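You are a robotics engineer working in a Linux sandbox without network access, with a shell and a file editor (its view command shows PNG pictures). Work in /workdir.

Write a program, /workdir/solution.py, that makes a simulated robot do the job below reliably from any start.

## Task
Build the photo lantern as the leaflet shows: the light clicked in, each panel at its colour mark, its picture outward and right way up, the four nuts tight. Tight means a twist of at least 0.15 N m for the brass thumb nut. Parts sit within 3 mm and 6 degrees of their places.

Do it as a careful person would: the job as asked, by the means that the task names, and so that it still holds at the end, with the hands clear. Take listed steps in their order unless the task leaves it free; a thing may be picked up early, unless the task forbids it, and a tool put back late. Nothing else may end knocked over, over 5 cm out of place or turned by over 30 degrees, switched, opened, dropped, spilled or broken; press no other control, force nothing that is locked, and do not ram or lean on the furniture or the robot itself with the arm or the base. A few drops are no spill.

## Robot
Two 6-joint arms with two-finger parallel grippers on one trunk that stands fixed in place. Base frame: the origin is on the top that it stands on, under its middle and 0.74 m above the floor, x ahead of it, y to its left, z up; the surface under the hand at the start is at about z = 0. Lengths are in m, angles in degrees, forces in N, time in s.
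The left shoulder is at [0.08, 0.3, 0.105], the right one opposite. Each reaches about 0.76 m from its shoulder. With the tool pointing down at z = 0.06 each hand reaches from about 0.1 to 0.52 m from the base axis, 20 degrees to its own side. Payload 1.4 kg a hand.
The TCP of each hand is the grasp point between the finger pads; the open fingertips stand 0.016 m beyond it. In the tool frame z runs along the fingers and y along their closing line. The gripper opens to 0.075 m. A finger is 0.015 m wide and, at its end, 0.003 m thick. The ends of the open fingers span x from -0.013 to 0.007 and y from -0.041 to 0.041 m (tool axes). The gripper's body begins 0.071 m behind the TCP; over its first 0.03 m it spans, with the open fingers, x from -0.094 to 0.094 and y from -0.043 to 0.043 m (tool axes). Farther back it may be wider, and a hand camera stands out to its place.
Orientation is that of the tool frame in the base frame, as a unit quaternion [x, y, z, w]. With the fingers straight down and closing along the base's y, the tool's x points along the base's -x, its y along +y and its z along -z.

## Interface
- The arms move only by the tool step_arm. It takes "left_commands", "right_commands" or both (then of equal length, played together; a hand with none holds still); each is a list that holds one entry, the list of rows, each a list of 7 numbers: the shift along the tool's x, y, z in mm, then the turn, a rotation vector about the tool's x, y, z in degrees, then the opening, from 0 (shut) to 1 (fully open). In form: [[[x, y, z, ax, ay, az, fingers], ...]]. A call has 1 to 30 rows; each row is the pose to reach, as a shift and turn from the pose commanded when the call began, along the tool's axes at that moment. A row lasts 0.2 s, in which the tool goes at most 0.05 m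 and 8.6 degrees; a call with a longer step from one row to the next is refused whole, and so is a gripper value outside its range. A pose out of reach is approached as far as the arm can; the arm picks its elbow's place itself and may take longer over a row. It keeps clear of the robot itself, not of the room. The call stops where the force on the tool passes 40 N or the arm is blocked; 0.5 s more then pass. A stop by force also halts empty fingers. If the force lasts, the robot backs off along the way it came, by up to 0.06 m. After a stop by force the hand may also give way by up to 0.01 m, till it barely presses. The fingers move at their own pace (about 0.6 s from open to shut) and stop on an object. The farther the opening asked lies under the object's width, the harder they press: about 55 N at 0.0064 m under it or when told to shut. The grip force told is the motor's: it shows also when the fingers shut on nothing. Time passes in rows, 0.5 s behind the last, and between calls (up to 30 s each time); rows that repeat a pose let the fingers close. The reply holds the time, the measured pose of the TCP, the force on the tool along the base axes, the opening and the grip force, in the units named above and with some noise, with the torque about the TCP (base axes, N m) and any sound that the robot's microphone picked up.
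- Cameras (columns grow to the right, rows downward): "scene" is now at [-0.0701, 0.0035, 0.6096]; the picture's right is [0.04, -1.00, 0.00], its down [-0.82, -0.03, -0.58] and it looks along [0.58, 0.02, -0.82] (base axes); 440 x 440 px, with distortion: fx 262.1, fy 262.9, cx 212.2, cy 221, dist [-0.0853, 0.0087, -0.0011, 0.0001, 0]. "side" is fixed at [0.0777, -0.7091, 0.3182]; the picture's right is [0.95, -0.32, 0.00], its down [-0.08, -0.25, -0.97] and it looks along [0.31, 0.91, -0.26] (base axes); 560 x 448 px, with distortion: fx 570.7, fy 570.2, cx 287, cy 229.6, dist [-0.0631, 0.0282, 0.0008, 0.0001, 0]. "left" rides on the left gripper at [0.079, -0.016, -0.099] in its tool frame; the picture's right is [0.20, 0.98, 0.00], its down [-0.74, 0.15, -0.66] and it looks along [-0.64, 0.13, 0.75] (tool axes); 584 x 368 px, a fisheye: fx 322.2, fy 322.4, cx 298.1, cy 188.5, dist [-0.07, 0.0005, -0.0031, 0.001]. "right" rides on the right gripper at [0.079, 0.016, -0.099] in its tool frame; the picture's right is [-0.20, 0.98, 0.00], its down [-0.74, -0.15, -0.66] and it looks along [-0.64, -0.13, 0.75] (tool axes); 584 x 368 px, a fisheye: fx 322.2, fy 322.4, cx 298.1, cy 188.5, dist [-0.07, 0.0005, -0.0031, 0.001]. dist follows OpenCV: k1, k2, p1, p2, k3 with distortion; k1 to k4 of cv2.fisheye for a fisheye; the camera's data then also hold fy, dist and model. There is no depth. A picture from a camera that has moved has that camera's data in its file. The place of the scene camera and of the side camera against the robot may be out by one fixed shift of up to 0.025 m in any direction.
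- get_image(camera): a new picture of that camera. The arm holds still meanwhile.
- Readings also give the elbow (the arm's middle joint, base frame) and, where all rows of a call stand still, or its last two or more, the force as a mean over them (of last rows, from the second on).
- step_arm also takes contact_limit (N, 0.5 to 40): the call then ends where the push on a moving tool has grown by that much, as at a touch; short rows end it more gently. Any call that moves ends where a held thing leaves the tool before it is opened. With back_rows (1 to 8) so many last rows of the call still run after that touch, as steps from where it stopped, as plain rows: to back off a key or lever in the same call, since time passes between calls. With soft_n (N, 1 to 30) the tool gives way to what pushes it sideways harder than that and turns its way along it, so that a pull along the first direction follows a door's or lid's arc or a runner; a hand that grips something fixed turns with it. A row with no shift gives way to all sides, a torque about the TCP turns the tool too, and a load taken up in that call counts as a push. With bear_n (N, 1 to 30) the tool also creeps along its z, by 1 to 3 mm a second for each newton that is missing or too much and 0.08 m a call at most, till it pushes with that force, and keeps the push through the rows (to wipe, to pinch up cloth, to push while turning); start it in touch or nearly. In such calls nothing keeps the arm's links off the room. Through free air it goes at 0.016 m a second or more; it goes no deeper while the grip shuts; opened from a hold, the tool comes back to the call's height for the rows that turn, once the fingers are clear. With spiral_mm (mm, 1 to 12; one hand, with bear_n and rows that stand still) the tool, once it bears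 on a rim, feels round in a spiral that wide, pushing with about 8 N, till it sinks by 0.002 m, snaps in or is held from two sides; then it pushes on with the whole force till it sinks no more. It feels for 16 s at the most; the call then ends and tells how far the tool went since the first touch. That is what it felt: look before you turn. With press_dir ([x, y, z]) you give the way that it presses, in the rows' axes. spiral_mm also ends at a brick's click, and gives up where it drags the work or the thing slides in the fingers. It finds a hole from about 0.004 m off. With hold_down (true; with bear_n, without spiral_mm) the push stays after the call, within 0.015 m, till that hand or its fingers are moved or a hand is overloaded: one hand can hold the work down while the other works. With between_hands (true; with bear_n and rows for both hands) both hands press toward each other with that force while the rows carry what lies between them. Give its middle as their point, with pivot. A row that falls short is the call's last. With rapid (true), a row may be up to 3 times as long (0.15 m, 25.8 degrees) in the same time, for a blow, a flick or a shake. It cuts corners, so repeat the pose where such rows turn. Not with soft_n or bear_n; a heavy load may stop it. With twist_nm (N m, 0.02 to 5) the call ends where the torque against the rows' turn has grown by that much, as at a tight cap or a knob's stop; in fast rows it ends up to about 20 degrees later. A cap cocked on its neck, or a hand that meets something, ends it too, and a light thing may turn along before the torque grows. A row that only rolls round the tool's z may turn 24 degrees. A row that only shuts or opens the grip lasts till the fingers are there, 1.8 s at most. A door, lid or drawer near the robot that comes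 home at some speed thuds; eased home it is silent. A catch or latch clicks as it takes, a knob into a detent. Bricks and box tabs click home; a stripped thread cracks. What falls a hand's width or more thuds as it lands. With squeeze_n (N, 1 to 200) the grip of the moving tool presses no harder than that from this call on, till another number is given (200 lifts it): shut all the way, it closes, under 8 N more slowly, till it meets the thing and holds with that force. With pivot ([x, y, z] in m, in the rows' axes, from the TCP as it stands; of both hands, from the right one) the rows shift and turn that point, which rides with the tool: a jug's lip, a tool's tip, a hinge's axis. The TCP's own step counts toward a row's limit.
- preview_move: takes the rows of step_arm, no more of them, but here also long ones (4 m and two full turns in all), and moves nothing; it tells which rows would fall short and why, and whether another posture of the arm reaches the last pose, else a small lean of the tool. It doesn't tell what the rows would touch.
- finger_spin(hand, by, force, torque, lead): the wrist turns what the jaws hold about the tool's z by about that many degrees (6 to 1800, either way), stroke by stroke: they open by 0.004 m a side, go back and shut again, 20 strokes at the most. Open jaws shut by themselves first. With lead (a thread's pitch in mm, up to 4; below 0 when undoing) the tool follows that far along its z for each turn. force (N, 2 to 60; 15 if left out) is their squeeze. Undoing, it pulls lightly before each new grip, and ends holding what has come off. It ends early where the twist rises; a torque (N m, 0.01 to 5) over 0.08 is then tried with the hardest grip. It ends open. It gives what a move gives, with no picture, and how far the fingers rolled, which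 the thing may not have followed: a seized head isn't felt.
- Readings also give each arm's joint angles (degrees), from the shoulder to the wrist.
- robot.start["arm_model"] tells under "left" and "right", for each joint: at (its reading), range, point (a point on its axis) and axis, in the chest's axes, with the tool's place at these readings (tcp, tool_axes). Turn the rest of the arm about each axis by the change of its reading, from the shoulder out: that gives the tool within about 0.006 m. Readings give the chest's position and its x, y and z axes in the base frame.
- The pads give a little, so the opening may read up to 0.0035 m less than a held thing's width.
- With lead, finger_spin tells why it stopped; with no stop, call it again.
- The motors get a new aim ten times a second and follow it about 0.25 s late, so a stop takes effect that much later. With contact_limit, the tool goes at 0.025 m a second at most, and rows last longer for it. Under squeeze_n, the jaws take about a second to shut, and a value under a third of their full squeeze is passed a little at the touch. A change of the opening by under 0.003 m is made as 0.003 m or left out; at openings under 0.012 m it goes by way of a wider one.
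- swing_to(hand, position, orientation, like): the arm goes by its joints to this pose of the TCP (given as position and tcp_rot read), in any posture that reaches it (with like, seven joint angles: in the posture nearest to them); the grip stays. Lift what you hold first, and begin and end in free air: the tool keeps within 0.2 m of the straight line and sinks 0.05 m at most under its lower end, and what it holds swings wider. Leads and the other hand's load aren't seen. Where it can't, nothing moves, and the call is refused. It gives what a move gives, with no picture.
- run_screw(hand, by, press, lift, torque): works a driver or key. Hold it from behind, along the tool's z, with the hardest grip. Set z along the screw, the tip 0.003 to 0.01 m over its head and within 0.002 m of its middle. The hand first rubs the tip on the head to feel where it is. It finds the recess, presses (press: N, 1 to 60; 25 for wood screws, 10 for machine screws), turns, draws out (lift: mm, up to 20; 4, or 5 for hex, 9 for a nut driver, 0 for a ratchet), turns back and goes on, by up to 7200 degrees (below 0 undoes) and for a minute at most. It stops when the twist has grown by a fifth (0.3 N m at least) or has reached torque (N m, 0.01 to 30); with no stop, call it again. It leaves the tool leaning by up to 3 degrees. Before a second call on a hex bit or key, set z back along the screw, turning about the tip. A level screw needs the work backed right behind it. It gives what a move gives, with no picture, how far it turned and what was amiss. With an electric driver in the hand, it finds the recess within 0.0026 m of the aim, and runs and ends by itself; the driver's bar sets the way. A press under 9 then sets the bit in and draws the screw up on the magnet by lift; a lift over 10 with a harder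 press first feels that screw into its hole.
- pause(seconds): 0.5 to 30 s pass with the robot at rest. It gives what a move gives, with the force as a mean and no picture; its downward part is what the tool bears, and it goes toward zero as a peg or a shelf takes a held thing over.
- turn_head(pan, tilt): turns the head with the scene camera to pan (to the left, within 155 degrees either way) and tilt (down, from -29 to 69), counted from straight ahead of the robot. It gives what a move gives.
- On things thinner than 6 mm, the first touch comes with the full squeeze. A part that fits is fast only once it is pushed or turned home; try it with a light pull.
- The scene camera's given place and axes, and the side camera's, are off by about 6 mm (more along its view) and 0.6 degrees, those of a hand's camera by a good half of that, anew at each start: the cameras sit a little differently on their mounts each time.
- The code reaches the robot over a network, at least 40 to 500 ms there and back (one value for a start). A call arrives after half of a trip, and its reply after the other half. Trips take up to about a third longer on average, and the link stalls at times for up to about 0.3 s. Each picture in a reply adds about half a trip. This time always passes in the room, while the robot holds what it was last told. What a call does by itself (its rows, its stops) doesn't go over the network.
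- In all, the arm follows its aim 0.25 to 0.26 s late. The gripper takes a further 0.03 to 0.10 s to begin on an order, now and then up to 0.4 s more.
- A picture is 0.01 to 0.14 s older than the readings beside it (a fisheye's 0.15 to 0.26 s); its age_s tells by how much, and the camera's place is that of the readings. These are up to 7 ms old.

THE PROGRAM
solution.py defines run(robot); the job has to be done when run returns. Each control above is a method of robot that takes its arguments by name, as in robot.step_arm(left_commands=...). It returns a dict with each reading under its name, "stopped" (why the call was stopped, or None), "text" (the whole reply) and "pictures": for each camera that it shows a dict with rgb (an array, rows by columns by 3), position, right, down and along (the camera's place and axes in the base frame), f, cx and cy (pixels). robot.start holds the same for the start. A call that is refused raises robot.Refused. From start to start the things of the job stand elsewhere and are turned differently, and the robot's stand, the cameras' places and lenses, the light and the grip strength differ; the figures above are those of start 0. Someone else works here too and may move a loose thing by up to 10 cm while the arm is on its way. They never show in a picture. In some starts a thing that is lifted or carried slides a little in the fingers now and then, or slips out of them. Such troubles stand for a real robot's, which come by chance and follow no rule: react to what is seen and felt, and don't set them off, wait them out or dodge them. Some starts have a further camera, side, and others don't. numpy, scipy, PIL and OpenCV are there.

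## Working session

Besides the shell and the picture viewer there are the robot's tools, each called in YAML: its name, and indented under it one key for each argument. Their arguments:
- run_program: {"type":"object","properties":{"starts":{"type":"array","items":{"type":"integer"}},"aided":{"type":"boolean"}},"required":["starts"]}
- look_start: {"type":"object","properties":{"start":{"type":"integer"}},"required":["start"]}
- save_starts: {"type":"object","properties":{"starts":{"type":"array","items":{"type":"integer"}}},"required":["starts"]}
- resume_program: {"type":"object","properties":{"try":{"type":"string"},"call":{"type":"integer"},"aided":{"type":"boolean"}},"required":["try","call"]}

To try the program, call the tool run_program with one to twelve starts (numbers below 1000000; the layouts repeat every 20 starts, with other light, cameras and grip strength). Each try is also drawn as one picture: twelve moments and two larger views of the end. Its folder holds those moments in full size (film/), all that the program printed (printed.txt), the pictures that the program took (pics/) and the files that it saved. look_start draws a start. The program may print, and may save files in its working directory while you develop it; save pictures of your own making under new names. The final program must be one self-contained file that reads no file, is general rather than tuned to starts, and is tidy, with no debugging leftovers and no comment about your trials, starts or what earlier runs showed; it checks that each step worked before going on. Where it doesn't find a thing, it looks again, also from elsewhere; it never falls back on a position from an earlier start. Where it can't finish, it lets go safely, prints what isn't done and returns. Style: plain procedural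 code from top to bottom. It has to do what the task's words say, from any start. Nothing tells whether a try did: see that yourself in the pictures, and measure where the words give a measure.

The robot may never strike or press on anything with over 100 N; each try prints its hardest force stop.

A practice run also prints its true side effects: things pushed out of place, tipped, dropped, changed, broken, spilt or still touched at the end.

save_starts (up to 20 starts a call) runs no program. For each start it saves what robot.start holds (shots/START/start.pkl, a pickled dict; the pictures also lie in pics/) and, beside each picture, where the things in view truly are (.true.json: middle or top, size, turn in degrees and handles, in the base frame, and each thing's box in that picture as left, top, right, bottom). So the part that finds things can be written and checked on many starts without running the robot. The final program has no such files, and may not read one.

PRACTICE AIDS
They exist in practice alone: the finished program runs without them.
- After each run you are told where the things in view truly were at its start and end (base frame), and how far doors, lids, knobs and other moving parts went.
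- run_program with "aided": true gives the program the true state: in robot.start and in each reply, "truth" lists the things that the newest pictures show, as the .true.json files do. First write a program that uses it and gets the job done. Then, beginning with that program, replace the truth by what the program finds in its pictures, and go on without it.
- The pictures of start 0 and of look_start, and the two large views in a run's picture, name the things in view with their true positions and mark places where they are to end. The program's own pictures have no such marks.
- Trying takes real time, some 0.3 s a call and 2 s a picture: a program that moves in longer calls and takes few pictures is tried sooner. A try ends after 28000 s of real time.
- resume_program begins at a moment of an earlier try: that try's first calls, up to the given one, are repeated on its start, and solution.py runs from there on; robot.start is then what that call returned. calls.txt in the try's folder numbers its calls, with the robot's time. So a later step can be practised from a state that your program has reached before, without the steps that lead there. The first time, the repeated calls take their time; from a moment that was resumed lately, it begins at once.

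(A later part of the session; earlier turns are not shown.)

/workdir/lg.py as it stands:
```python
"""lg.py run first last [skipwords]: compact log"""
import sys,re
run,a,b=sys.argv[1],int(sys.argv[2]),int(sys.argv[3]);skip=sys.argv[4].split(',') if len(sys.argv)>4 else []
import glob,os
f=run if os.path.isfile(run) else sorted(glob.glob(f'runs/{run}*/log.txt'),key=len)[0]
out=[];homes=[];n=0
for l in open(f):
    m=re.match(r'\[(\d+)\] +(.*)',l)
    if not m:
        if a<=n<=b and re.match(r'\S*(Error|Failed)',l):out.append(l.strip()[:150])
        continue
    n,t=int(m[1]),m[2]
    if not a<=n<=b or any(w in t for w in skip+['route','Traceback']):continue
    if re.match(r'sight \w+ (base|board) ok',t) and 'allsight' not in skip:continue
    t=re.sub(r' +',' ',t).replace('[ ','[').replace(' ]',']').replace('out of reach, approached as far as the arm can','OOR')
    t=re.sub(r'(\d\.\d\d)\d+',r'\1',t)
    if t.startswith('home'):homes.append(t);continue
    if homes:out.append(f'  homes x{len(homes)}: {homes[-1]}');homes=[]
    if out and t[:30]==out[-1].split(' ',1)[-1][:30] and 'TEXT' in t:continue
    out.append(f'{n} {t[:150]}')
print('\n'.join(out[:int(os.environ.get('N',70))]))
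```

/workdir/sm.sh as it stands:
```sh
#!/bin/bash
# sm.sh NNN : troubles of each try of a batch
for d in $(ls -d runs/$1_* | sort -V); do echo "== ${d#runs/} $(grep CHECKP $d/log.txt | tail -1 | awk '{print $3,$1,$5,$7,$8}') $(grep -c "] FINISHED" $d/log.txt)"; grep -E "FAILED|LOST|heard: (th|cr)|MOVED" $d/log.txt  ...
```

run_program:
  starts: [21,23,25,26,27,28,29,11,14,17,19,32]
  aided: true

```text
start 21: the program ran to its end; ended at 1846 s after 776 calls; force stops 0; side effects: none; picture: runs/021_start21/film.png
truly, at the start (base frame, m): lantern post middle [0.407, 0.18, 0.056], turned -90.0 degrees; red lantern panel middle [0.375, -0.23, 0.054], turned -90.0 degrees; lantern post middle [0.345, 0.18, 0.056], turned -90.0 degrees; yellow lantern panel middle [0.309, -0.122, 0.054], turned -90.0 degrees; lantern post middle [0.407, 0.25, 0.056], turned -90.0 degrees; green lantern panel middle [0.309, -0.23, 0.054], turned -90.0 degrees; lantern post middle [0.345, 0.25, 0.056], turned -90.0 degrees; blue lantern panel middle [0.375, -0.122, 0.054], turned -90.0 degrees; lantern roof middle [0.239, 0.308, 0.028], turned -66.0 degrees; lantern puck light middle [0.393, -0.022, 0.023], turned -101.0 degrees; brass thumb nut middle [0.232, -0.075, 0.019], turned 100.0 degrees; brass thumb nut middle [0.209, -0.173, 0.019], turned 111.0 degrees; brass thumb nut middle [0.129, -0.197, 0.009], turned 71.0 degrees; brass thumb nut middle [0.217, -0.254, 0.019], turned -90.0 degrees; lantern base middle [0.283, 0.03, 0.068], turned -90.0 degrees; lantern kit board middle [0.305, 0.03, 0.013], turned -90.0 degrees
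truly, at the end (base frame, m): lantern post middle [0.238, 0.075, 0.067], turned -91.0 degrees; red lantern panel middle [0.237, 0.031, 0.069], turned -90.0 degrees; lantern post middle [0.328, 0.075, 0.067], turned -90.0 degrees; yellow lantern panel middle [0.282, -0.016, 0.069], turned -1.0 degrees; lantern post middle [0.237, -0.015, 0.067], turned 180.0 degrees; green lantern panel middle [0.328, 0.03, 0.069], turned 90.0 degrees; lantern post middle [0.328, -0.016, 0.067], turned 180.0 degrees; blue lantern panel middle [0.283, 0.075, 0.069], turned 180.0 degrees; lantern roof middle [0.282, 0.029, 0.131], turned 179.0 degrees; lantern puck light middle [0.283, 0.03, 0.038], turned -77.0 degrees; brass thumb nut middle [0.238, 0.075, 0.126], turned 64.0 degrees; brass thumb nut middle [0.328, 0.075, 0.126], turned 67.0 degrees; brass thumb nut middle [0.238, -0.015, 0.126], turned 123.0 degrees; brass thumb nut middle [0.328, -0.015, 0.126], turned -49.0 degrees; lantern base middle [0.283, 0.03, 0.068], turned -90.0 degrees; orange club t-shirt middle [0.265, -0.584, 0.033], its own corners (two of the hem, then the upper outer ends) [[0.199, -0.587, 0.002], [0.256, -0.589, 0.001], [0.293, -0.683, 0.001], [0.208, -0.506, 0.006]], the middle of its top edge [0.347, -0.59, 0.002], 20% lying open
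The lantern is built.

start 23: the program ran to its end; ended at 439 s after 257 calls; force stops 0; side effects: none; picture: runs/021_start23/film.png
truly, at the start (base frame, m): lantern post middle [0.407, 0.18, 0.056], turned -90.0 degrees; red lantern panel middle [0.375, -0.23, 0.054], turned -90.0 degrees; lantern post middle [0.345, 0.18, 0.056], turned -90.0 degrees; yellow lantern panel middle [0.309, -0.122, 0.054], turned -90.0 degrees; lantern post middle [0.407, 0.25, 0.056], turned -90.0 degrees; green lantern panel middle [0.309, -0.23, 0.054], turned -90.0 degrees; lantern post middle [0.345, 0.25, 0.056], turned -90.0 degrees; blue lantern panel middle [0.375, -0.122, 0.054], turned -90.0 degrees; lantern roof middle [0.207, 0.263, 0.028], turned -124.0 degrees; lantern puck light middle [0.41, 0.069, 0.023], turned -14.0 degrees; brass thumb nut middle [0.144, -0.063, 0.009], turned 151.0 degrees; brass thumb nut middle [0.236, -0.096, 0.019], turned -47.0 degrees; brass thumb nut middle [0.157, -0.208, 0.009], turned -19.0 degrees; brass thumb nut middle [0.217, -0.254, 0.019], turned -90.0 degrees; photo lantern leaflet middle [0.564, -0.048, 0.133], turned -91.0 degrees; lantern base middle [0.283, 0.03, 0.068], turned -90.0 degrees
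truly, at the end (base frame, m): lantern post middle [0.238, 0.075, 0.068], turned 180.0 degrees; red lantern panel middle [0.375, -0.23, 0.054], turned -90.0 degrees; lantern post middle [0.328, 0.075, 0.068], turned -90.0 degrees; yellow lantern panel middle [0.309, -0.122, 0.054], turned -90.0 degrees; lantern post middle [0.238, -0.015, 0.068], turned 179.0 degrees; green lantern panel middle [0.309, -0.23, 0.054], turned -90.0 degrees; lantern post middle [0.328, -0.015, 0.068], turned -180.0 degrees; blue lantern panel middle [0.349, -0.01, 0.048], turned -175.0 degrees; lantern roof middle [0.207, 0.263, 0.028], turned -124.0 degrees; lantern puck light middle [0.283, 0.03, 0.038], turned -80.0 degrees; brass thumb nut middle [0.144, -0.063, 0.009], turned 151.0 degrees; brass thumb nut middle [0.236, -0.096, 0.019], turned -47.0 degrees; brass thumb nut middle [0.157, -0.208, 0.009], turned -19.0 degrees; brass thumb nut middle [0.217, -0.254, 0.019], turned -90.0 degrees; orange club t-shirt middle [0.265, -0.584, 0.033], its own corners (two of the hem, then the upper outer ends) [[0.199, -0.587, 0.002], [0.256, -0.589, 0.001], [0.293, -0.683, 0.001], [0.208, -0.506, 0.006]], the middle of its top edge [0.347, -0.59, 0.002], 20% lying open; lantern base middle [0.283, 0.03, 0.068], turned -90.0 degrees
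Stopped: no way was found to hold the panel 0. Not done: the blue panel, the green panel, the yellow panel, the red panel, the roof, setting nut 1, tightening nut 1, setting nut 2, tightening nut 2, setting nut 3, tightening nut 3, setting nut 4, tightening nut 4.

start 25: the program ran to its end; ended at 1786 s after 845 calls; force stops 0; side effects: none; picture: runs/021_start25/film.png
truly, at the start (base frame, m): lantern post middle [0.407, 0.18, 0.056], turned -90.0 degrees; red lantern panel middle [0.375, -0.23, 0.054], turned -90.0 degrees; lantern post middle [0.345, 0.18, 0.056], turned -90.0 degrees; yellow lantern panel middle [0.309, -0.122, 0.054], turned -90.0 degrees; lantern post middle [0.407, 0.25, 0.056], turned -90.0 degrees; green lantern panel middle [0.309, -0.23, 0.054], turned -90.0 degrees; lantern post middle [0.345, 0.25, 0.056], turned -90.0 degrees; blue lantern panel middle [0.375, -0.122, 0.054], turned -90.0 degrees; lantern roof middle [0.196, 0.325, 0.028], turned 110.0 degrees; lantern puck light middle [0.421, -0.014, 0.023], turned 124.0 degrees; brass thumb nut middle [0.217, -0.092, 0.019], turned -90.0 degrees; brass thumb nut middle [0.138, -0.119, 0.009], turned 81.0 degrees; brass thumb nut middle [0.155, -0.178, 0.011], turned -99.0 degrees; brass thumb nut middle [0.232, -0.251, 0.019], turned 46.0 degrees; lantern base middle [0.283, 0.03, 0.068], turned -90.0 degrees; lantern kit board middle [0.305, 0.03, 0.013], turned -90.0 degrees
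truly, at the end (base frame, m): lantern post middle [0.237, 0.076, 0.067], turned 180.0 degrees; red lantern panel middle [0.237, 0.031, 0.069], turned -90.0 degrees; lantern post middle [0.328, 0.076, 0.067], turned -90.0 degrees; yellow lantern panel middle [0.282, -0.015, 0.069], turned 0.0 degrees; lantern post middle [0.237, -0.015, 0.067], turned 180.0 degrees; green lantern panel middle [0.327, 0.03, 0.069], turned 90.0 degrees; lantern post middle [0.327, -0.015, 0.067], turned 180.0 degrees; blue lantern panel middle [0.282, 0.076, 0.069], turned 180.0 degrees; lantern roof middle [0.282, 0.03, 0.131], turned 90.0 degrees; brass thumb nut middle [0.328, -0.015, 0.126], turned -136.0 degrees; brass thumb nut middle [0.238, 0.076, 0.126], turned 16.0 degrees; brass thumb nut middle [0.238, -0.014, 0.126], turned -116.0 degrees; brass thumb nut middle [0.328, 0.075, 0.126], turned 83.0 degrees; lantern base middle [0.283, 0.03, 0.068], turned -90.0 degrees; orange club t-shirt middle [0.265, -0.584, 0.033], its own corners (two of the hem, then the upper outer ends) [[0.199, -0.587, 0.002], [0.256, -0.589, 0.001], [0.293, -0.683, 0.001], [0.208, -0.506, 0.006]], the middle of its top edge [0.347, -0.59, 0.002], 20% lying open; lantern kit board middle [0.305, 0.03, 0.013], turned -90.0 degrees
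The lantern is built.

start 26: the program ran to its end; ended at 751 s after 366 calls; force stops 0; side effects: none; picture: runs/021_start26/film.png
truly, at the start (base frame, m): lantern post middle [0.457, 0.13, 0.056], turned -90.0 degrees; red lantern panel middle [0.425, -0.28, 0.054], turned -90.0 degrees; lantern post middle [0.395, 0.13, 0.056], turned -90.0 degrees; yellow lantern panel middle [0.359, -0.172, 0.054], turned -90.0 degrees; lantern post middle [0.457, 0.2, 0.056], turned -90.0 degrees; green lantern panel middle [0.359, -0.28, 0.054], turned -90.0 degrees; lantern post middle [0.395, 0.2, 0.056], turned -90.0 degrees; blue lantern panel middle [0.425, -0.172, 0.054], turned -90.0 degrees; lantern roof middle [0.265, 0.25, 0.028], turned 100.0 degrees; lantern puck light middle [0.461, -0.085, 0.023], turned 128.0 degrees; brass thumb nut middle [0.172, -0.154, 0.009], turned 88.0 degrees; brass thumb nut middle [0.267, -0.196, 0.019], turned -90.0 degrees; brass thumb nut middle [0.267, -0.25, 0.019], turned -90.0 degrees; brass thumb nut middle [0.247, -0.357, 0.011], turned -8.0 degrees; lantern kit board middle [0.355, -0.02, 0.013], turned -90.0 degrees; lantern base middle [0.333, -0.02, 0.068], turned -90.0 degrees
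truly, at the end (base frame, m): lantern post middle [0.457, 0.13, 0.056], turned -90.0 degrees; red lantern panel middle [0.424, -0.28, 0.054], turned -90.0 degrees; lantern post middle [0.395, 0.13, 0.056], turned -90.0 degrees; yellow lantern panel middle [0.358, -0.172, 0.054], turned -90.0 degrees; lantern post middle [0.457, 0.2, 0.056], turned -90.0 degrees; green lantern panel middle [0.358, -0.28, 0.054], turned -90.0 degrees; lantern post middle [0.395, 0.2, 0.056], turned -90.0 degrees; blue lantern panel middle [0.424, -0.172, 0.054], turned -90.0 degrees; lantern roof middle [0.265, 0.25, 0.028], turned 100.0 degrees; lantern puck light middle [0.31, 0.131, 0.023], turned 125.0 degrees; brass thumb nut middle [0.172, -0.154, 0.009], turned 88.0 degrees; brass thumb nut middle [0.267, -0.196, 0.019], turned -90.0 degrees; brass thumb nut middle [0.267, -0.25, 0.019], turned -90.0 degrees; brass thumb nut middle [0.247, -0.357, 0.011], turned -8.0 degrees; lantern base middle [0.334, -0.021, 0.068], turned -90.0 degrees; lantern kit board middle [0.355, -0.02, 0.013], turned -90.0 degrees
Stopped: the light didn't go in. Not done: the light, post 1, post 2, post 3, post 4, the blue panel, the green panel, the yellow panel, the red panel, the roof, setting nut 1, tightening nut 1, setting nut 2, tightening nut 2, setting nut 3, tightening nut 3, setting nut 4, tightening nut 4.

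start 27: the program ran to its end; ended at 1543 s after 777 calls; force stops 0; side effects: none; picture: runs/021_start27/film.png
truly, at the start (base frame, m): lantern post middle [0.457, 0.18, 0.056], turned -90.0 degrees; red lantern panel middle [0.425, -0.23, 0.054], turned -90.0 degrees; lantern post middle [0.395, 0.18, 0.056], turned -90.0 degrees; yellow lantern panel middle [0.359, -0.122, 0.054], turned -90.0 degrees; lantern post middle [0.457, 0.25, 0.056], turned -90.0 degrees; green lantern panel middle [0.359, -0.23, 0.054], turned -90.0 degrees; lantern post middle [0.395, 0.25, 0.056], turned -90.0 degrees; blue lantern panel middle [0.425, -0.122, 0.054], turned -90.0 degrees; lantern roof middle [0.288, 0.296, 0.028], turned -131.0 degrees; lantern puck light middle [0.452, -0.028, 0.023], turned 108.0 degrees; brass thumb nut middle [0.199, -0.07, 0.011], turned -83.0 degrees; brass thumb nut middle [0.241, -0.167, 0.019], turned 37.0 degrees; brass thumb nut middle [0.227, -0.212, 0.019], turned -168.0 degrees; brass thumb nut middle [0.284, -0.269, 0.019], turned -48.0 degrees; photo lantern leaflet middle [0.612, 0.103, 0.133], turned -88.0 degrees; lantern base middle [0.333, 0.03, 0.068], turned -90.0 degrees
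truly, at the end (base frame, m): lantern post middle [0.287, 0.075, 0.067], turned -90.0 degrees; red lantern panel middle [0.287, 0.031, 0.069], turned -90.0 degrees; lantern post middle [0.378, 0.075, 0.067], turned -91.0 degrees; yellow lantern panel middle [0.332, -0.015, 0.069], turned 0.0 degrees; lantern post middle [0.287, -0.015, 0.067], turned 180.0 degrees; green lantern panel middle [0.377, 0.031, 0.069], turned 90.0 degrees; lantern post middle [0.378, -0.015, 0.067], turned -90.0 degrees; blue lantern panel middle [0.332, 0.076, 0.069], turned -180.0 degrees; lantern roof middle [0.333, 0.031, 0.131], turned 180.0 degrees; lantern puck light middle [0.333, 0.03, 0.038], turned 128.0 degrees; brass thumb nut middle [0.287, -0.015, 0.126], turned 59.0 degrees; brass thumb nut middle [0.378, 0.075, 0.126], turned 40.0 degrees; brass thumb nut middle [0.377, -0.015, 0.126], turned 137.0 degrees; brass thumb nut middle [0.288, 0.075, 0.126], turned -10.0 degrees; lantern base middle [0.333, 0.03, 0.068], turned -90.0 degrees; orange club t-shirt middle [0.315, -0.584, 0.033], its own corners (two of the hem, then the upper outer ends) [[0.249, -0.587, 0.002], [0.306, -0.589, 0.001], [0.343, -0.683, 0.001], [0.258, -0.506, 0.006]], the middle of its top edge [0.397, -0.59, 0.002], 20% lying open
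The lantern is built.

start 28: the program ran to its end; ended at 1654 s after 852 calls; force stops 0; side effects: none; picture: runs/021_start28/film.png
truly, at the start (base frame, m): lantern post middle [0.457, 0.23, 0.056], turned -90.0 degrees; red lantern panel middle [0.425, -0.18, 0.054], turned -90.0 degrees; lantern post middle [0.395, 0.23, 0.056], turned -90.0 degrees; yellow lantern panel middle [0.359, -0.072, 0.054], turned -90.0 degrees; lantern post middle [0.457, 0.3, 0.056], turned -90.0 degrees; green lantern panel middle [0.359, -0.18, 0.054], turned -90.0 degrees; lantern post middle [0.395, 0.3, 0.056], turned -90.0 degrees; blue lantern panel middle [0.425, -0.072, 0.054], turned -90.0 degrees; lantern roof middle [0.245, 0.322, 0.028], turned -153.0 degrees; lantern puck light middle [0.467, 0.037, 0.023], turned 25.0 degrees; brass thumb nut middle [0.204, -0.02, 0.011], turned -98.0 degrees; brass thumb nut middle [0.174, -0.085, 0.009], turned 48.0 degrees; brass thumb nut middle [0.204, -0.148, 0.011], turned -98.0 degrees; brass thumb nut middle [0.277, -0.192, 0.019], turned 149.0 degrees; lantern base middle [0.333, 0.08, 0.068], turned -90.0 degrees; lantern kit board middle [0.355, 0.08, 0.013], turned -90.0 degrees
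truly, at the end (base frame, m): lantern post middle [0.288, 0.126, 0.067], turned -91.0 degrees; red lantern panel middle [0.287, 0.081, 0.069], turned -91.0 degrees; lantern post middle [0.379, 0.125, 0.067], turned -91.0 degrees; yellow lantern panel middle [0.332, 0.035, 0.069], turned -1.0 degrees; lantern post middle [0.287, 0.035, 0.067], turned 180.0 degrees; green lantern panel middle [0.378, 0.08, 0.069], turned 90.0 degrees; lantern post middle [0.378, 0.035, 0.067], turned -90.0 degrees; blue lantern panel middle [0.333, 0.125, 0.069], turned 179.0 degrees; lantern roof middle [0.334, 0.08, 0.131], turned 90.0 degrees; brass thumb nut middle [0.288, 0.125, 0.126], turned -179.0 degrees; brass thumb nut middle [0.288, 0.035, 0.126], turned 6.0 degrees; brass thumb nut middle [0.378, 0.035, 0.126], turned -173.0 degrees; brass thumb nut middle [0.378, 0.125, 0.126], turned 160.0 degrees; orange club t-shirt middle [0.315, -0.534, 0.033], its own corners (two of the hem, then the upper outer ends) [[0.249, -0.537, 0.002], [0.306, -0.539, 0.001], [0.343, -0.633, 0.001], [0.258, -0.456, 0.006]], the middle of its top edge [0.397, -0.54, 0.002], 20% lying open; lantern base middle [0.333, 0.08, 0.068], turned -90.0 degrees; lantern kit board middle [0.355, 0.08, 0.013], turned -90.0 degrees
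The lantern is built.

start 29: the program ran to its end; ended at 1615 s after 748 calls; force stops 0; side effects: none; picture: runs/021_start29/film.png
truly, at the start (base frame, m): lantern post middle [0.457, 0.23, 0.056], turned -90.0 degrees; red lantern panel middle [0.425, -0.18, 0.054], turned -90.0 degrees; lantern post middle [0.395, 0.23, 0.056], turned -90.0 degrees; yellow lantern panel middle [0.359, -0.072, 0.054], turned -90.0 degrees; lantern post middle [0.457, 0.3, 0.056], turned -90.0 degrees; green lantern panel middle [0.359, -0.18, 0.054], turned -90.0 degrees; lantern post middle [0.395, 0.3, 0.056], turned -90.0 degrees; blue lantern panel middle [0.425, -0.072, 0.054], turned -90.0 degrees; lantern roof middle [0.26, 0.321, 0.028], turned 94.0 degrees; lantern puck light middle [0.468, 0.12, 0.023], turned -115.0 degrees; brass thumb nut middle [0.247, -0.049, 0.019], turned -25.0 degrees; brass thumb nut middle [0.267, -0.096, 0.019], turned -90.0 degrees; brass thumb nut middle [0.225, -0.141, 0.019], turned 82.0 degrees; brass thumb nut middle [0.178, -0.156, 0.009], turned 82.0 degrees; lantern base middle [0.333, 0.08, 0.068], turned -90.0 degrees; lantern kit board middle [0.355, 0.08, 0.013], turned -90.0 degrees
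truly, at the end (base frame, m): lantern post middle [0.287, 0.125, 0.067], turned -90.0 degrees; red lantern panel middle [0.287, 0.081, 0.069], turned -90.0 degrees; lantern post middle [0.378, 0.125, 0.067], turned -91.0 degrees; yellow lantern panel middle [0.332, 0.035, 0.069], turned 0.0 degrees; lantern post middle [0.287, 0.035, 0.067], turned 180.0 degrees; green lantern panel middle [0.377, 0.08, 0.069], turned 90.0 degrees; lantern post middle [0.377, 0.035, 0.067], turned -90.0 degrees; blue lantern panel middle [0.332, 0.125, 0.069], turned 180.0 degrees; lantern roof middle [0.333, 0.08, 0.131], turned 0.0 degrees; lantern puck light middle [0.333, 0.08, 0.038], turned 169.0 degrees; brass thumb nut middle [0.378, 0.125, 0.126], turned -25.0 degrees; brass thumb nut middle [0.377, 0.035, 0.126], turned -120.0 degrees; brass thumb nut middle [0.288, 0.125, 0.126], turned 96.0 degrees; brass thumb nut middle [0.287, 0.035, 0.126], turned 98.0 degrees; lantern base middle [0.333, 0.08, 0.068], turned -90.0 degrees; orange club t-shirt middle [0.315, -0.534, 0.033], its own corners (two of the hem, then the upper outer ends) [[0.249, -0.537, 0.002], [0.306, -0.539, 0.001], [0.343, -0.633, 0.001], [0.258, -0.456, 0.006]], the middle of its top edge [0.397, -0.54, 0.002], 20% lying open
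The lantern is built.

start 11: the program ran to its end; ended at 1488 s after 700 calls; force stops 0; side effects: none; picture: runs/021_start11/film.png
truly, at the start (base frame, m): lantern post middle [0.457, 0.13, 0.056], turned -90.0 degrees; red lantern panel middle [0.425, -0.28, 0.054], turned -90.0 degrees; lantern post middle [0.395, 0.13, 0.056], turned -90.0 degrees; yellow lantern panel middle [0.359, -0.172, 0.054], turned -90.0 degrees; lantern post middle [0.457, 0.2, 0.056], turned -90.0 degrees; green lantern panel middle [0.359, -0.28, 0.054], turned -90.0 degrees; lantern post middle [0.395, 0.2, 0.056], turned -90.0 degrees; blue lantern panel middle [0.425, -0.172, 0.054], turned -90.0 degrees; lantern roof middle [0.282, 0.227, 0.028], turned 38.0 degrees; lantern puck light middle [0.477, -0.011, 0.023], turned 76.0 degrees; brass thumb nut middle [0.231, -0.154, 0.019], turned -32.0 degrees; brass thumb nut middle [0.174, -0.196, 0.009], turned -73.0 degrees; brass thumb nut middle [0.231, -0.245, 0.019], turned 118.0 degrees; brass thumb nut middle [0.267, -0.304, 0.019], turned -90.0 degrees; lantern kit board middle [0.355, -0.02, 0.013], turned -90.0 degrees; lantern base middle [0.333, -0.02, 0.068], turned -90.0 degrees
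truly, at the end (base frame, m): lantern post middle [0.288, 0.025, 0.067], turned 180.0 degrees; red lantern panel middle [0.287, -0.02, 0.069], turned -90.0 degrees; lantern post middle [0.378, 0.025, 0.067], turned -90.0 degrees; yellow lantern panel middle [0.332, -0.066, 0.069], turned 0.0 degrees; lantern post middle [0.287, -0.065, 0.067], turned 180.0 degrees; green lantern panel middle [0.377, -0.021, 0.069], turned 90.0 degrees; lantern post middle [0.377, -0.066, 0.067], turned -180.0 degrees; blue lantern panel middle [0.332, 0.025, 0.069], turned 180.0 degrees; lantern roof middle [0.333, -0.02, 0.131], turned 0.0 degrees; lantern puck light middle [0.333, -0.02, 0.038], turned 13.0 degrees; brass thumb nut middle [0.378, 0.025, 0.126], turned -37.0 degrees; brass thumb nut middle [0.288, -0.065, 0.126], turned -62.0 degrees; brass thumb nut middle [0.288, 0.025, 0.126], turned 165.0 degrees; brass thumb nut middle [0.378, -0.065, 0.126], turned -121.0 degrees; lantern base middle [0.333, -0.02, 0.068], turned -90.0 degrees; lantern kit board middle [0.355, -0.02, 0.013], turned -90.0 degrees
The lantern is built.

start 14: the program ran to its end; ended at 1517 s after 705 calls; force stops 1, the hardest at 44 N; side effects: lp nut0 is still touched; lp roof is still touched; picture: runs/021_start14/film.png
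truly, at the start (base frame, m): lantern post middle [0.457, 0.18, 0.056], turned -90.0 degrees; red lantern panel middle [0.425, -0.23, 0.054], turned -90.0 degrees; lantern post middle [0.395, 0.18, 0.056], turned -90.0 degrees; yellow lantern panel middle [0.359, -0.122, 0.054], turned -90.0 degrees; lantern post middle [0.457, 0.25, 0.056], turned -90.0 degrees; green lantern panel middle [0.359, -0.23, 0.054], turned -90.0 degrees; lantern post middle [0.395, 0.25, 0.056], turned -90.0 degrees; blue lantern panel middle [0.425, -0.122, 0.054], turned -90.0 degrees; lantern roof middle [0.264, 0.307, 0.028], turned -52.0 degrees; lantern puck light middle [0.434, 0.039, 0.023], turned -104.0 degrees; brass thumb nut middle [0.275, -0.085, 0.019], turned 96.0 degrees; brass thumb nut middle [0.172, -0.114, 0.009], turned 37.0 degrees; brass thumb nut middle [0.273, -0.151, 0.019], turned 171.0 degrees; brass thumb nut middle [0.258, -0.244, 0.019], turned -132.0 degrees; lantern base middle [0.333, 0.03, 0.068], turned -90.0 degrees; lantern kit board middle [0.355, 0.03, 0.013], turned -90.0 degrees
truly, at the end (base frame, m): lantern post middle [0.277, 0.175, 0.068], turned -85.0 degrees; red lantern panel middle [0.28, 0.135, 0.088], turned -85.0 degrees; lantern post middle [0.367, 0.183, 0.068], turned -85.0 degrees; yellow lantern panel middle [0.329, 0.097, 0.107], turned 5.0 degrees; lantern post middle [0.284, 0.093, 0.106], turned -175.0 degrees; green lantern panel middle [0.37, 0.143, 0.088], turned 95.0 degrees; lantern post middle [0.374, 0.101, 0.106], turned -85.0 degrees; blue lantern panel middle [0.322, 0.18, 0.069], turned -175.0 degrees; lantern roof middle [0.324, 0.164, 0.145], turned -85.0 degrees; lantern puck light middle [0.327,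 0.125, 0.06], turned -165.0 degrees; brass thumb nut middle [0.365, 0.207, 0.122], turned -163.0 degrees; brass thumb nut middle [0.084, -0.085, 0.009], turned 36.0 degrees; brass thumb nut middle [0.372, 0.125, 0.16], turned 161.0 degrees; brass thumb nut middle [0.275, 0.199, 0.122], turned -157.0 degrees; lantern base middle [0.326, 0.138, 0.088], turned -85.0 degrees; lantern kit board middle [0.355, 0.03, 0.013], turned -90.0 degrees
ENDED KeyError('goal')

start 17: the program ran to its end; ended at 1651 s after 785 calls; force stops 0; side effects: none; picture: runs/021_start17/film.png
truly, at the start (base frame, m): lantern post middle [0.457, 0.13, 0.056], turned -90.0 degrees; red lantern panel middle [0.425, -0.28, 0.054], turned -90.0 degrees; lantern post middle [0.395, 0.13, 0.056], turned -90.0 degrees; yellow lantern panel middle [0.359, -0.172, 0.054], turned -90.0 degrees; lantern post middle [0.457, 0.2, 0.056], turned -90.0 degrees; green lantern panel middle [0.359, -0.28, 0.054], turned -90.0 degrees; lantern post middle [0.395, 0.2, 0.056], turned -90.0 degrees; blue lantern panel middle [0.425, -0.172, 0.054], turned -90.0 degrees; lantern roof middle [0.268, 0.274, 0.028], turned 37.0 degrees; lantern puck light middle [0.449, 0.051, 0.023], turned -2.0 degrees; brass thumb nut middle [0.226, -0.174, 0.019], turned 14.0 degrees; brass thumb nut middle [0.267, -0.196, 0.019], turned -90.0 degrees; brass thumb nut middle [0.186, -0.225, 0.009], turned 138.0 degrees; brass thumb nut middle [0.273, -0.325, 0.019], turned 116.0 degrees; lantern kit board middle [0.355, -0.02, 0.013], turned -90.0 degrees; lantern base middle [0.333, -0.02, 0.068], turned -90.0 degrees
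truly, at the end (base frame, m): lantern post middle [0.288, 0.025, 0.067], turned 179.0 degrees; red lantern panel middle [0.287, -0.02, 0.069], turned -90.0 degrees; lantern post middle [0.378, 0.025, 0.067], turned -91.0 degrees; yellow lantern panel middle [0.332, -0.066, 0.069], turned 0.0 degrees; lantern post middle [0.287, -0.065, 0.067], turned 180.0 degrees; green lantern panel middle [0.377, -0.021, 0.069], turned 90.0 degrees; lantern post middle [0.378, -0.065, 0.067], turned 180.0 degrees; blue lantern panel middle [0.332, 0.025, 0.069], turned -180.0 degrees; lantern roof middle [0.333, -0.02, 0.131], turned 0.0 degrees; lantern puck light middle [0.333, -0.02, 0.038], turned -54.0 degrees; brass thumb nut middle [0.288, 0.025, 0.126], turned 23.0 degrees; brass thumb nut middle [0.378, 0.025, 0.126], turned -85.0 degrees; brass thumb nut middle [0.378, -0.065, 0.126], turned 63.0 degrees; brass thumb nut middle [0.288, -0.065, 0.126], turned 98.0 degrees; lantern base middle [0.333, -0.02, 0.068], turned -90.0 degrees; lantern kit board middle [0.355, -0.02, 0.013], turned -90.0 degrees
The lantern is built.

start 19: the program ran to its end; ended at 1485 s after 757 calls; force stops 0; side effects: none; picture: runs/021_start19/film.png
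truly, at the start (base frame, m): lantern post middle [0.457, 0.13, 0.056], turned -90.0 degrees; red lantern panel middle [0.425, -0.28, 0.054], turned -90.0 degrees; lantern post middle [0.395, 0.13, 0.056], turned -90.0 degrees; yellow lantern panel middle [0.359, -0.172, 0.054], turned -90.0 degrees; lantern post middle [0.457, 0.2, 0.056], turned -90.0 degrees; green lantern panel middle [0.359, -0.28, 0.054], turned -90.0 degrees; lantern post middle [0.395, 0.2, 0.056], turned -90.0 degrees; blue lantern panel middle [0.425, -0.172, 0.054], turned -90.0 degrees; lantern roof middle [0.287, 0.15, 0.028], turned 1.0 degrees; lantern puck light middle [0.452, 0.012, 0.023], turned 28.0 degrees; brass thumb nut middle [0.246, -0.117, 0.019], turned -14.0 degrees; brass thumb nut middle [0.279, -0.162, 0.019], turned 20.0 degrees; brass thumb nut middle [0.225, -0.214, 0.019], turned -169.0 degrees; brass thumb nut middle [0.251, -0.333, 0.019], turned -59.0 degrees; lantern kit board middle [0.355, -0.02, 0.013], turned -90.0 degrees; lantern base middle [0.333, -0.02, 0.068], turned -90.0 degrees
truly, at the end (base frame, m): lantern post middle [0.288, 0.026, 0.067], turned 180.0 degrees; red lantern panel middle [0.287, -0.019, 0.069], turned -90.0 degrees; lantern post middle [0.378, 0.025, 0.067], turned -91.0 degrees; yellow lantern panel middle [0.332, -0.066, 0.069], turned -1.0 degrees; lantern post middle [0.287, -0.065, 0.067], turned 180.0 degrees; green lantern panel middle [0.377, -0.021, 0.069], turned 90.0 degrees; lantern post middle [0.378, -0.066, 0.067], turned 179.0 degrees; blue lantern panel middle [0.332, 0.025, 0.069], turned 179.0 degrees; lantern roof middle [0.332, -0.02, 0.131], turned 0.0 degrees; lantern puck light middle [0.333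, -0.02, 0.038], turned 4.0 degrees; brass thumb nut middle [0.378, 0.025, 0.126], turned 41.0 degrees; brass thumb nut middle [0.378, -0.065, 0.126], turned -5.0 degrees; brass thumb nut middle [0.288, 0.025, 0.126], turned -133.0 degrees; brass thumb nut middle [0.288, -0.065, 0.126], turned -76.0 degrees; lantern base middle [0.333, -0.02, 0.068], turned -90.0 degrees; lantern kit board middle [0.355, -0.02, 0.013], turned -90.0 degrees
The lantern is built.

start 32: the program ran to its end; ended at 1588 s after 719 calls; force stops 0; side effects: none; picture: runs/021_start32/film.png
truly, at the start (base frame, m): lantern post middle [0.457, 0.23, 0.056], turned -90.0 degrees; red lantern panel middle [0.425, -0.18, 0.054], turned -90.0 degrees; lantern post middle [0.395, 0.23, 0.056], turned -90.0 degrees; yellow lantern panel middle [0.359, -0.072, 0.054], turned -90.0 degrees; lantern post middle [0.457, 0.3, 0.056], turned -90.0 degrees; green lantern panel middle [0.359, -0.18, 0.054], turned -90.0 degrees; lantern post middle [0.395, 0.3, 0.056], turned -90.0 degrees; blue lantern panel middle [0.425, -0.072, 0.054], turned -90.0 degrees; lantern roof middle [0.216, 0.312, 0.028], turned 169.0 degrees; lantern puck light middle [0.44, 0.118, 0.023], turned 107.0 degrees; brass thumb nut middle [0.207, -0.073, 0.009], turned -62.0 degrees; brass thumb nut middle [0.267, -0.096, 0.019], turned -90.0 degrees; brass thumb nut middle [0.234, -0.145, 0.019], turned 126.0 degrees; brass thumb nut middle [0.281, -0.173, 0.019], turned -167.0 degrees; lantern base middle [0.333, 0.08, 0.068], turned -90.0 degrees; lantern kit board middle [0.355, 0.08, 0.013], turned -90.0 degrees
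truly, at the end (base frame, m): lantern post middle [0.288, 0.126, 0.067], turned -91.0 degrees; red lantern panel middle [0.287, 0.081, 0.069], turned -90.0 degrees; lantern post middle [0.378, 0.125, 0.067], turned -90.0 degrees; yellow lantern panel middle [0.332, 0.035, 0.069], turned 0.0 degrees; lantern post middle [0.288, 0.035, 0.067], turned 179.0 degrees; green lantern panel middle [0.377, 0.08, 0.069], turned 89.0 degrees; lantern post middle [0.377, 0.035, 0.067], turned -90.0 degrees; blue lantern panel middle [0.333, 0.126, 0.069], turned 179.0 degrees; lantern roof middle [0.334, 0.08, 0.131], turned 89.0 degrees; lantern puck light middle [0.333, 0.08, 0.038], turned 72.0 degrees; brass thumb nut middle [0.288, 0.035, 0.126], turned -41.0 degrees; brass thumb nut middle [0.288, 0.125, 0.126], turned -103.0 degrees; brass thumb nut middle [0.378, 0.125, 0.126], turned 101.0 degrees; brass thumb nut middle [0.378, 0.035, 0.126], turned -176.0 degrees; orange club t-shirt middle [0.315, -0.534, 0.033], its own corners (two of the hem, then the upper outer ends) [[0.249, -0.537, 0.002], [0.306, -0.539, 0.001], [0.343, -0.633, 0.001], [0.258, -0.456, 0.006]], the middle of its top edge [0.397, -0.54, 0.002], 20% lying open; lantern base middle [0.333, 0.08, 0.068], turned -90.0 degrees
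The lantern is built.
```

```bash
cd /workdir && N=14 ./sm.sh 021
```

```text
== 021_start11 nut3t [696] 1475.5 120 20:58 1
== 021_start14 nut2t [681] 1415.1 107 20:56 0
[705] FAILED the left arm was stopped:  4 (left hand): the force on the tool passed its limit at 44 
== 021_start17 nut3t [781] 1639.5 134 21:02 1
[46] FAILED the light wasn't gripped
== 021_start19 nut3t [753] 1473.7 121 20:59 1
== 021_start21 nut3t [772] 1830.5 154 21:05 1
[198] MOVED panel 0 [ 0.04 0.05 1.52 0.2 -0.1 -0.13]
[675] FAILED the left arm was stopped: out of reach
== 021_start23 post3 [202] 320.0 37 20:27 1
[225] FAILED the right arm was stopped:  5 (right hand): the held thing left the tool
[225] LOST panel 0
[230] FAILED the panel 0 wasn't where it had been
[247] FAILED no way was found to hold the panel 0
== 021_start25 nut3t [841] 1772.6 159 21:04 1
[719] FAILED the right arm was stopped: out of reach
== 021_start26 kit [25] 44.0 5 20:19 1
[36] FAILED a pose is out of the left arm's reach
[112] FAILED the light didn't go in
[120] MOVED light [ 0.9 -0.44 -1.02 1.23 1.6 0.03]
[125] MOVED light [-0.29 -0.02 0.85 -1.62 -2.07 -0. ]
[174] FAILED the light didn't go in
[267] MOVED light [ 0.07 -0.2 0.11 0.5 0.21 -0. ]
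[295] FAILED the light didn't go in
== 021_start27 nut3t [773] 1531.8 136 21:01 1
[70] MOVED post 1 [ 3.93 1.72 0.22 -0.17 -0.1 1.88]
[81] MOVED post 1 [-6.79 -0.26 0.7 -0.57 0.74 -0.04]
[170] MOVED post 3 [ 0.78 0.18 -11.74 0.65 -0.47 -0.1 ]
[668] ['heard: thud', ' 30 (left hand): the held thing left the tool
[669] FAILED the left arm was stopped:  30 (left hand): the held thing left the tool
[669] LOST nut 3
[699] FAILED the left arm was stopped:  5 (left hand): the held thing left the tool
[699] LOST nut 3
== 021_start28 nut3t [848] 1641.3 139 21:01 1
== 021_start29 nut3t [744] 1600.7 125 21:01 1
[240] MOVED panel 0 [-0.05 -0. -5.29 -0.02 -0.02 0.09]
== 021_start32 nut3t [715] 1574.2 121 21:01 1
```

```bash
cd /workdir && N=70 python3 lg.py 021_start14 681 710 retake CHECKP | cut -c1-220; tail -22 runs/021_start14/log.txt | cut -c1-150 | head -20
```

```text
681 sight lr nut 2 ok 0.79 83 z2=1.4 [-0.6 0.7 -0. -0.1 -0.2 0.]
681 sight lr nut 2 ok 0.79 83 z2=1.4 [-0.6 0.7 -0. -0.1 -0.2 0.]
681 PLACED nut 2 0.79 [-0.39 -0.23 -0.18 -0.15 -0.23 0.02]
681 CHECKPOINT nut2t t 1415.1 cpu 107 20:56
684 scene 0.44 [0.57 0.27 -0.12 -0.09 0.19 -0.13]
684 spots nut [[-160.6 -144.61 0. 1.91]
684 watch right ['nut 3'] [-396.04 30.05 42. 149.26]
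687 sight r nut 3 BAD 0.22 13 z2=8.0 [10. 1.3 0.5 -0. 0. 0.]
687 sight r nut 3 BAD 0.11 7 z2=1.5 [-0.5 -4.8 -0. -0. -0. 0.]
687 sight r nut 3 BAD 0.23 15 z2=0.4 [-0.1 0.9 1.8 4. 0. -0.]
687 sight r nut 3 BAD 0.20 13 z2=3.9 [-0. -3.4 2.6 -16.6 0.1 -0.]
687 sight r nut 3 BAD 0.17 10 z2=0.9 [0. -2.5 -1.6 -6.3 0. -0.]
687 sight r nut 3 BAD 0.15 9 z2=0.4 [-0.2 -0.1 -1. 5.1 -0. 0.]
687 sight r nut 3 BAD 0.17 7 z2=0.0 [0. -0.3 -0.4 -0.7 -0. -0.]
687 sight r nut 3 BAD 0.17 9 z2=3.1 [-0.4 -1.6 -6. 0.2 0. 0.]
687 sight r nut 3 BAD 0.27 13 z2=2.2 [-0.3 -0.3 -5. 3.9 -0.1 0.]
687 sight r nut 3 BAD 0.21 10 z2=1.9 [-0.2 2.3 -2.5 -10.4 -0. 0.]
687 sight r nut 3 BAD 0.21 11 z2=0.9 [-0. 2.9 2.5 1.1 -0. 0.]
687 sight r nut 3 BAD 0.16 9 z2=0.7 [-0.1 1.5 -0.6 6.5 -0. -0.]
687 sight r nut 3 BAD 0.08 5 z2=0.7 [-0.1 2.9 -0.3 2.1 0. -0.]
687 sight r nut 3 BAD 0.10 6 z2=0.6 [-0.1 0.9 0.9 -6.8 0. -0.]
687 sight r nut 3 BAD 0.11 7 z2=2.2 [2.3 -2. 3.4 -6. 0. 4.6]
687 sight r nut 3 BAD 0.18 11 z2=2.3 [1.6 -3.2 2. -9. 0. 6.9]
687 sight r nut 3 BAD 0.11 7 z2=0.1 [0.7 0.1 1. -1.3 0. 1.]
687 sight r nut 3 BAD 0.12 7 z2=0.7 [-0. 3.2 -0.2 -0.1 -0. 0.1]
687 sight r nut 3 BAD 0.12 7 z2=1.7 [-0. -1.9 0.3 -8.9 0. 6.8]
687 sight r nut 3 BAD 0.12 6 z2=0.4 [-0.7 0.5 -0.8 -4.1 -0. 3.2]
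687 sight r nut 3 BAD 0.17 8 z2=0.9 [1.6 -2.3 1.9 -3.3 -0. 2.6]
687 sight r nut 3 BAD 0.10 5 z2=0.9 [0.8 3.5 1. -0.6 0. 0.5]
687 sight r nut 3 BAD 0.19 9 z2=0.2 [0.5 1.7 0.7 -0.3 0. 0.2]
687 sight r nut 3 BAD 0.11 6 z2=0.8 [2.1 -0.4 2.6 0.4 0. -0.3]
687 sight r nut 3 BAD 0.14 8 z2=0.2 [1.1 0.2 1.5 0.3 -0. -0.2]
687 sight r nut 3 BAD 0.13 8 z2=2.2 [3.2 1.2 4.4 2. 0. -1.6]
687 inspect nut 3 0 [0. 0. 0. 0.]
688 watch left ['nut 3'] [-334.82 -45.08 14. 149.26]
691 sight l nut 3 BAD 0.00 0 z2=0.0 [0. 0. 0. 0. 0. 0.]
691 sight l nut 3 BAD 0.00 0 z2=0.0 [0. 0. 0. 0. 0. 0.]
691 sight l nut 3 BAD 0.00 0 z2=0.0 [0. 0. 0. 0. 0. 0.]
691 sight l nut 3 BAD 0.00 0 z2=0.0 [0. 0. 0. 0. 0. 0.]
691 sight l nut 3 BAD 0.00 0 z2=0.0 [0. 0. 0. 0. 0. 0.]
691 sight l nut 3 BAD 0.00 0 z2=0.0 [0. 0. 0. 0. 0. 0.]
691 sight l nut 3 BAD 0.00 0 z2=0.0 [0. 0. 0. 0. 0. 0.]
691 sight l nut 3 BAD 0.00 0 z2=0.0 [0. 0. 0. 0. 0. 0.]
691 sight l nut 3 BAD 0.00 0 z2=0.0 [0. 0. 0. 0. 0. 0.]
691 sight l nut 3 BAD 0.00 0 z2=0.0 [0. 0. 0. 0. 0. 0.]
691 sight l nut 3 BAD 0.00 0 z2=0.0 [0. 0. 0. 0. 0. 0.]
691 sight l nut 3 BAD 0.00 0 z2=0.0 [0. 0. 0. 0. 0. 0.]
691 sight l nut 3 BAD 0.00 0 z2=0.0 [0. 0. 0. 0. 0. 0.]
691 sight l nut 3 BAD 0.00 0 z2=0.0 [0. 0. 0. 0. 0. 0.]
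691 sight l nut 3 BAD 0.00 0 z2=0.0 [0. 0. 0. 0. 0. 0.]
691 sight l nut 3 BAD 0.00 0 z2=0.0 [0. 0. 0. 0. 0. 0.]
691 sight l nut 3 BAD 0.00 0 z2=0.0 [0. 0. 0. 0. 0. 0.]
691 sight l nut 3 BAD 0.00 0 z2=0.0 [0. 0. 0. 0. 0. 0.]
691 sight l nut 3 BAD 0.00 0 z2=0.0 [0. 0. 0. 0. 0. 0.]
691 sight l nut 3 BAD 0.00 0 z2=0.0 [0. 0. 0. 0. 0. 0.]
691 sight l nut 3 BAD 0.00 0 z2=0.0 [0. 0. 0. 0. 0. 0.]
691 sight l nut 3 BAD 0.00 0 z2=0.0 [0. 0. 0. 0. 0. 0.]
691 sight l nut 3 BAD 0.00 0 z2=0.0 [0. 0. 0. 0. 0. 0.]
691 sight l nut 3 BAD 0.00 0 z2=0.0 [-0. -0. -0. -0. -0. 0.]
691 sight l nut 3 BAD 0.00 0 z2=0.0 [-0. -0. -0. 0. 0. -0.]
691 sight l nut 3 BAD 0.00 0 z2=0.0 [0. 0. 0. 0. 0. 0.]
691 inspect nut 3 0 [0. 0. 0. 0.]
691 watch left ['nut 3'] [-374.72 23.56 28. 149.26]
693 sight l nut 3 ok 0.94 48 z2=5.1 [8.5 1.3 0.3 -0. 0. -0.]
693 sight l nut 3 BAD 0.44 23 z2=2.0 [6. 0.2 0.3 -0. 0. -0.]
693 sight l nut 3 BAD 0.39 22 z2=2.2 [-0.2 1.1 5.6 -2.2 0. -0.]
693 sight l nut 3 BAD 0.27 15 z2=2.2 [0.8 -3.1 5.3 -1.9 -0. 0.]
693 sight l nut 3 BAD 0.29 16 z2=4.6 [-0.8 -5.7 3.2 -8.4 0. 0.]
693 sight l nut 3 BAD 0.36 21 z2=3.4 [-0.3 -6.6 -0.2 -5.9 0. 0.]
693 sight l nut 3 BAD 0.39 23 z2=2.0 [0.3 3.3 0.6 -10.3 -0. -0.]
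[703]    sight l nut 3 BAD 0.19 7 z2=12.6 [  4.5 -17.6  15.6  -7.8  -2.1  -0. ]
[704]    TEXT ['stops so far: 1, the hardest at 44 N', 'stopped in row 4 (left hand): the force on the tool passed its limit at 44 N (the readings are
[705]    took up aim [0.   0.08 0.04 0.   0.   0.01]
[705] FAILED the left arm was stopped: stopped in row 4 (left hand): the force on the tool passed its limit at 44 N (the readings are from after the s
[705] Traceback (most recent call last):
  File "solution.py", line 2555, in run
    try: main(rec); log("FINISHED", DBG["time"])
         ~~~~^^^^^
  File "solution.py", line 2498, in run
    insist(*steps[0][1:])
    ~~~~~~^^^^^^^^^^^^^^^
  File "solution.py", line 2450, in insist
    return tighten(name, goal) if fit is tighten else place(name, goal, fit, attempt > 0)
                                                      ~~~~~^^^^^^^^^^^^^^^^^^^^^^^^^^^^^^
  File "solution.py", line 2438, in place
    fit(name, goal)
    ~~~^^^^^^^^^^^^
  File "solution.py", line 2344, in set_nut
    hand, goal = holder(name), things[name]["goal"]
                               ~~~~~~~~~~~~^^^^^^^^
```

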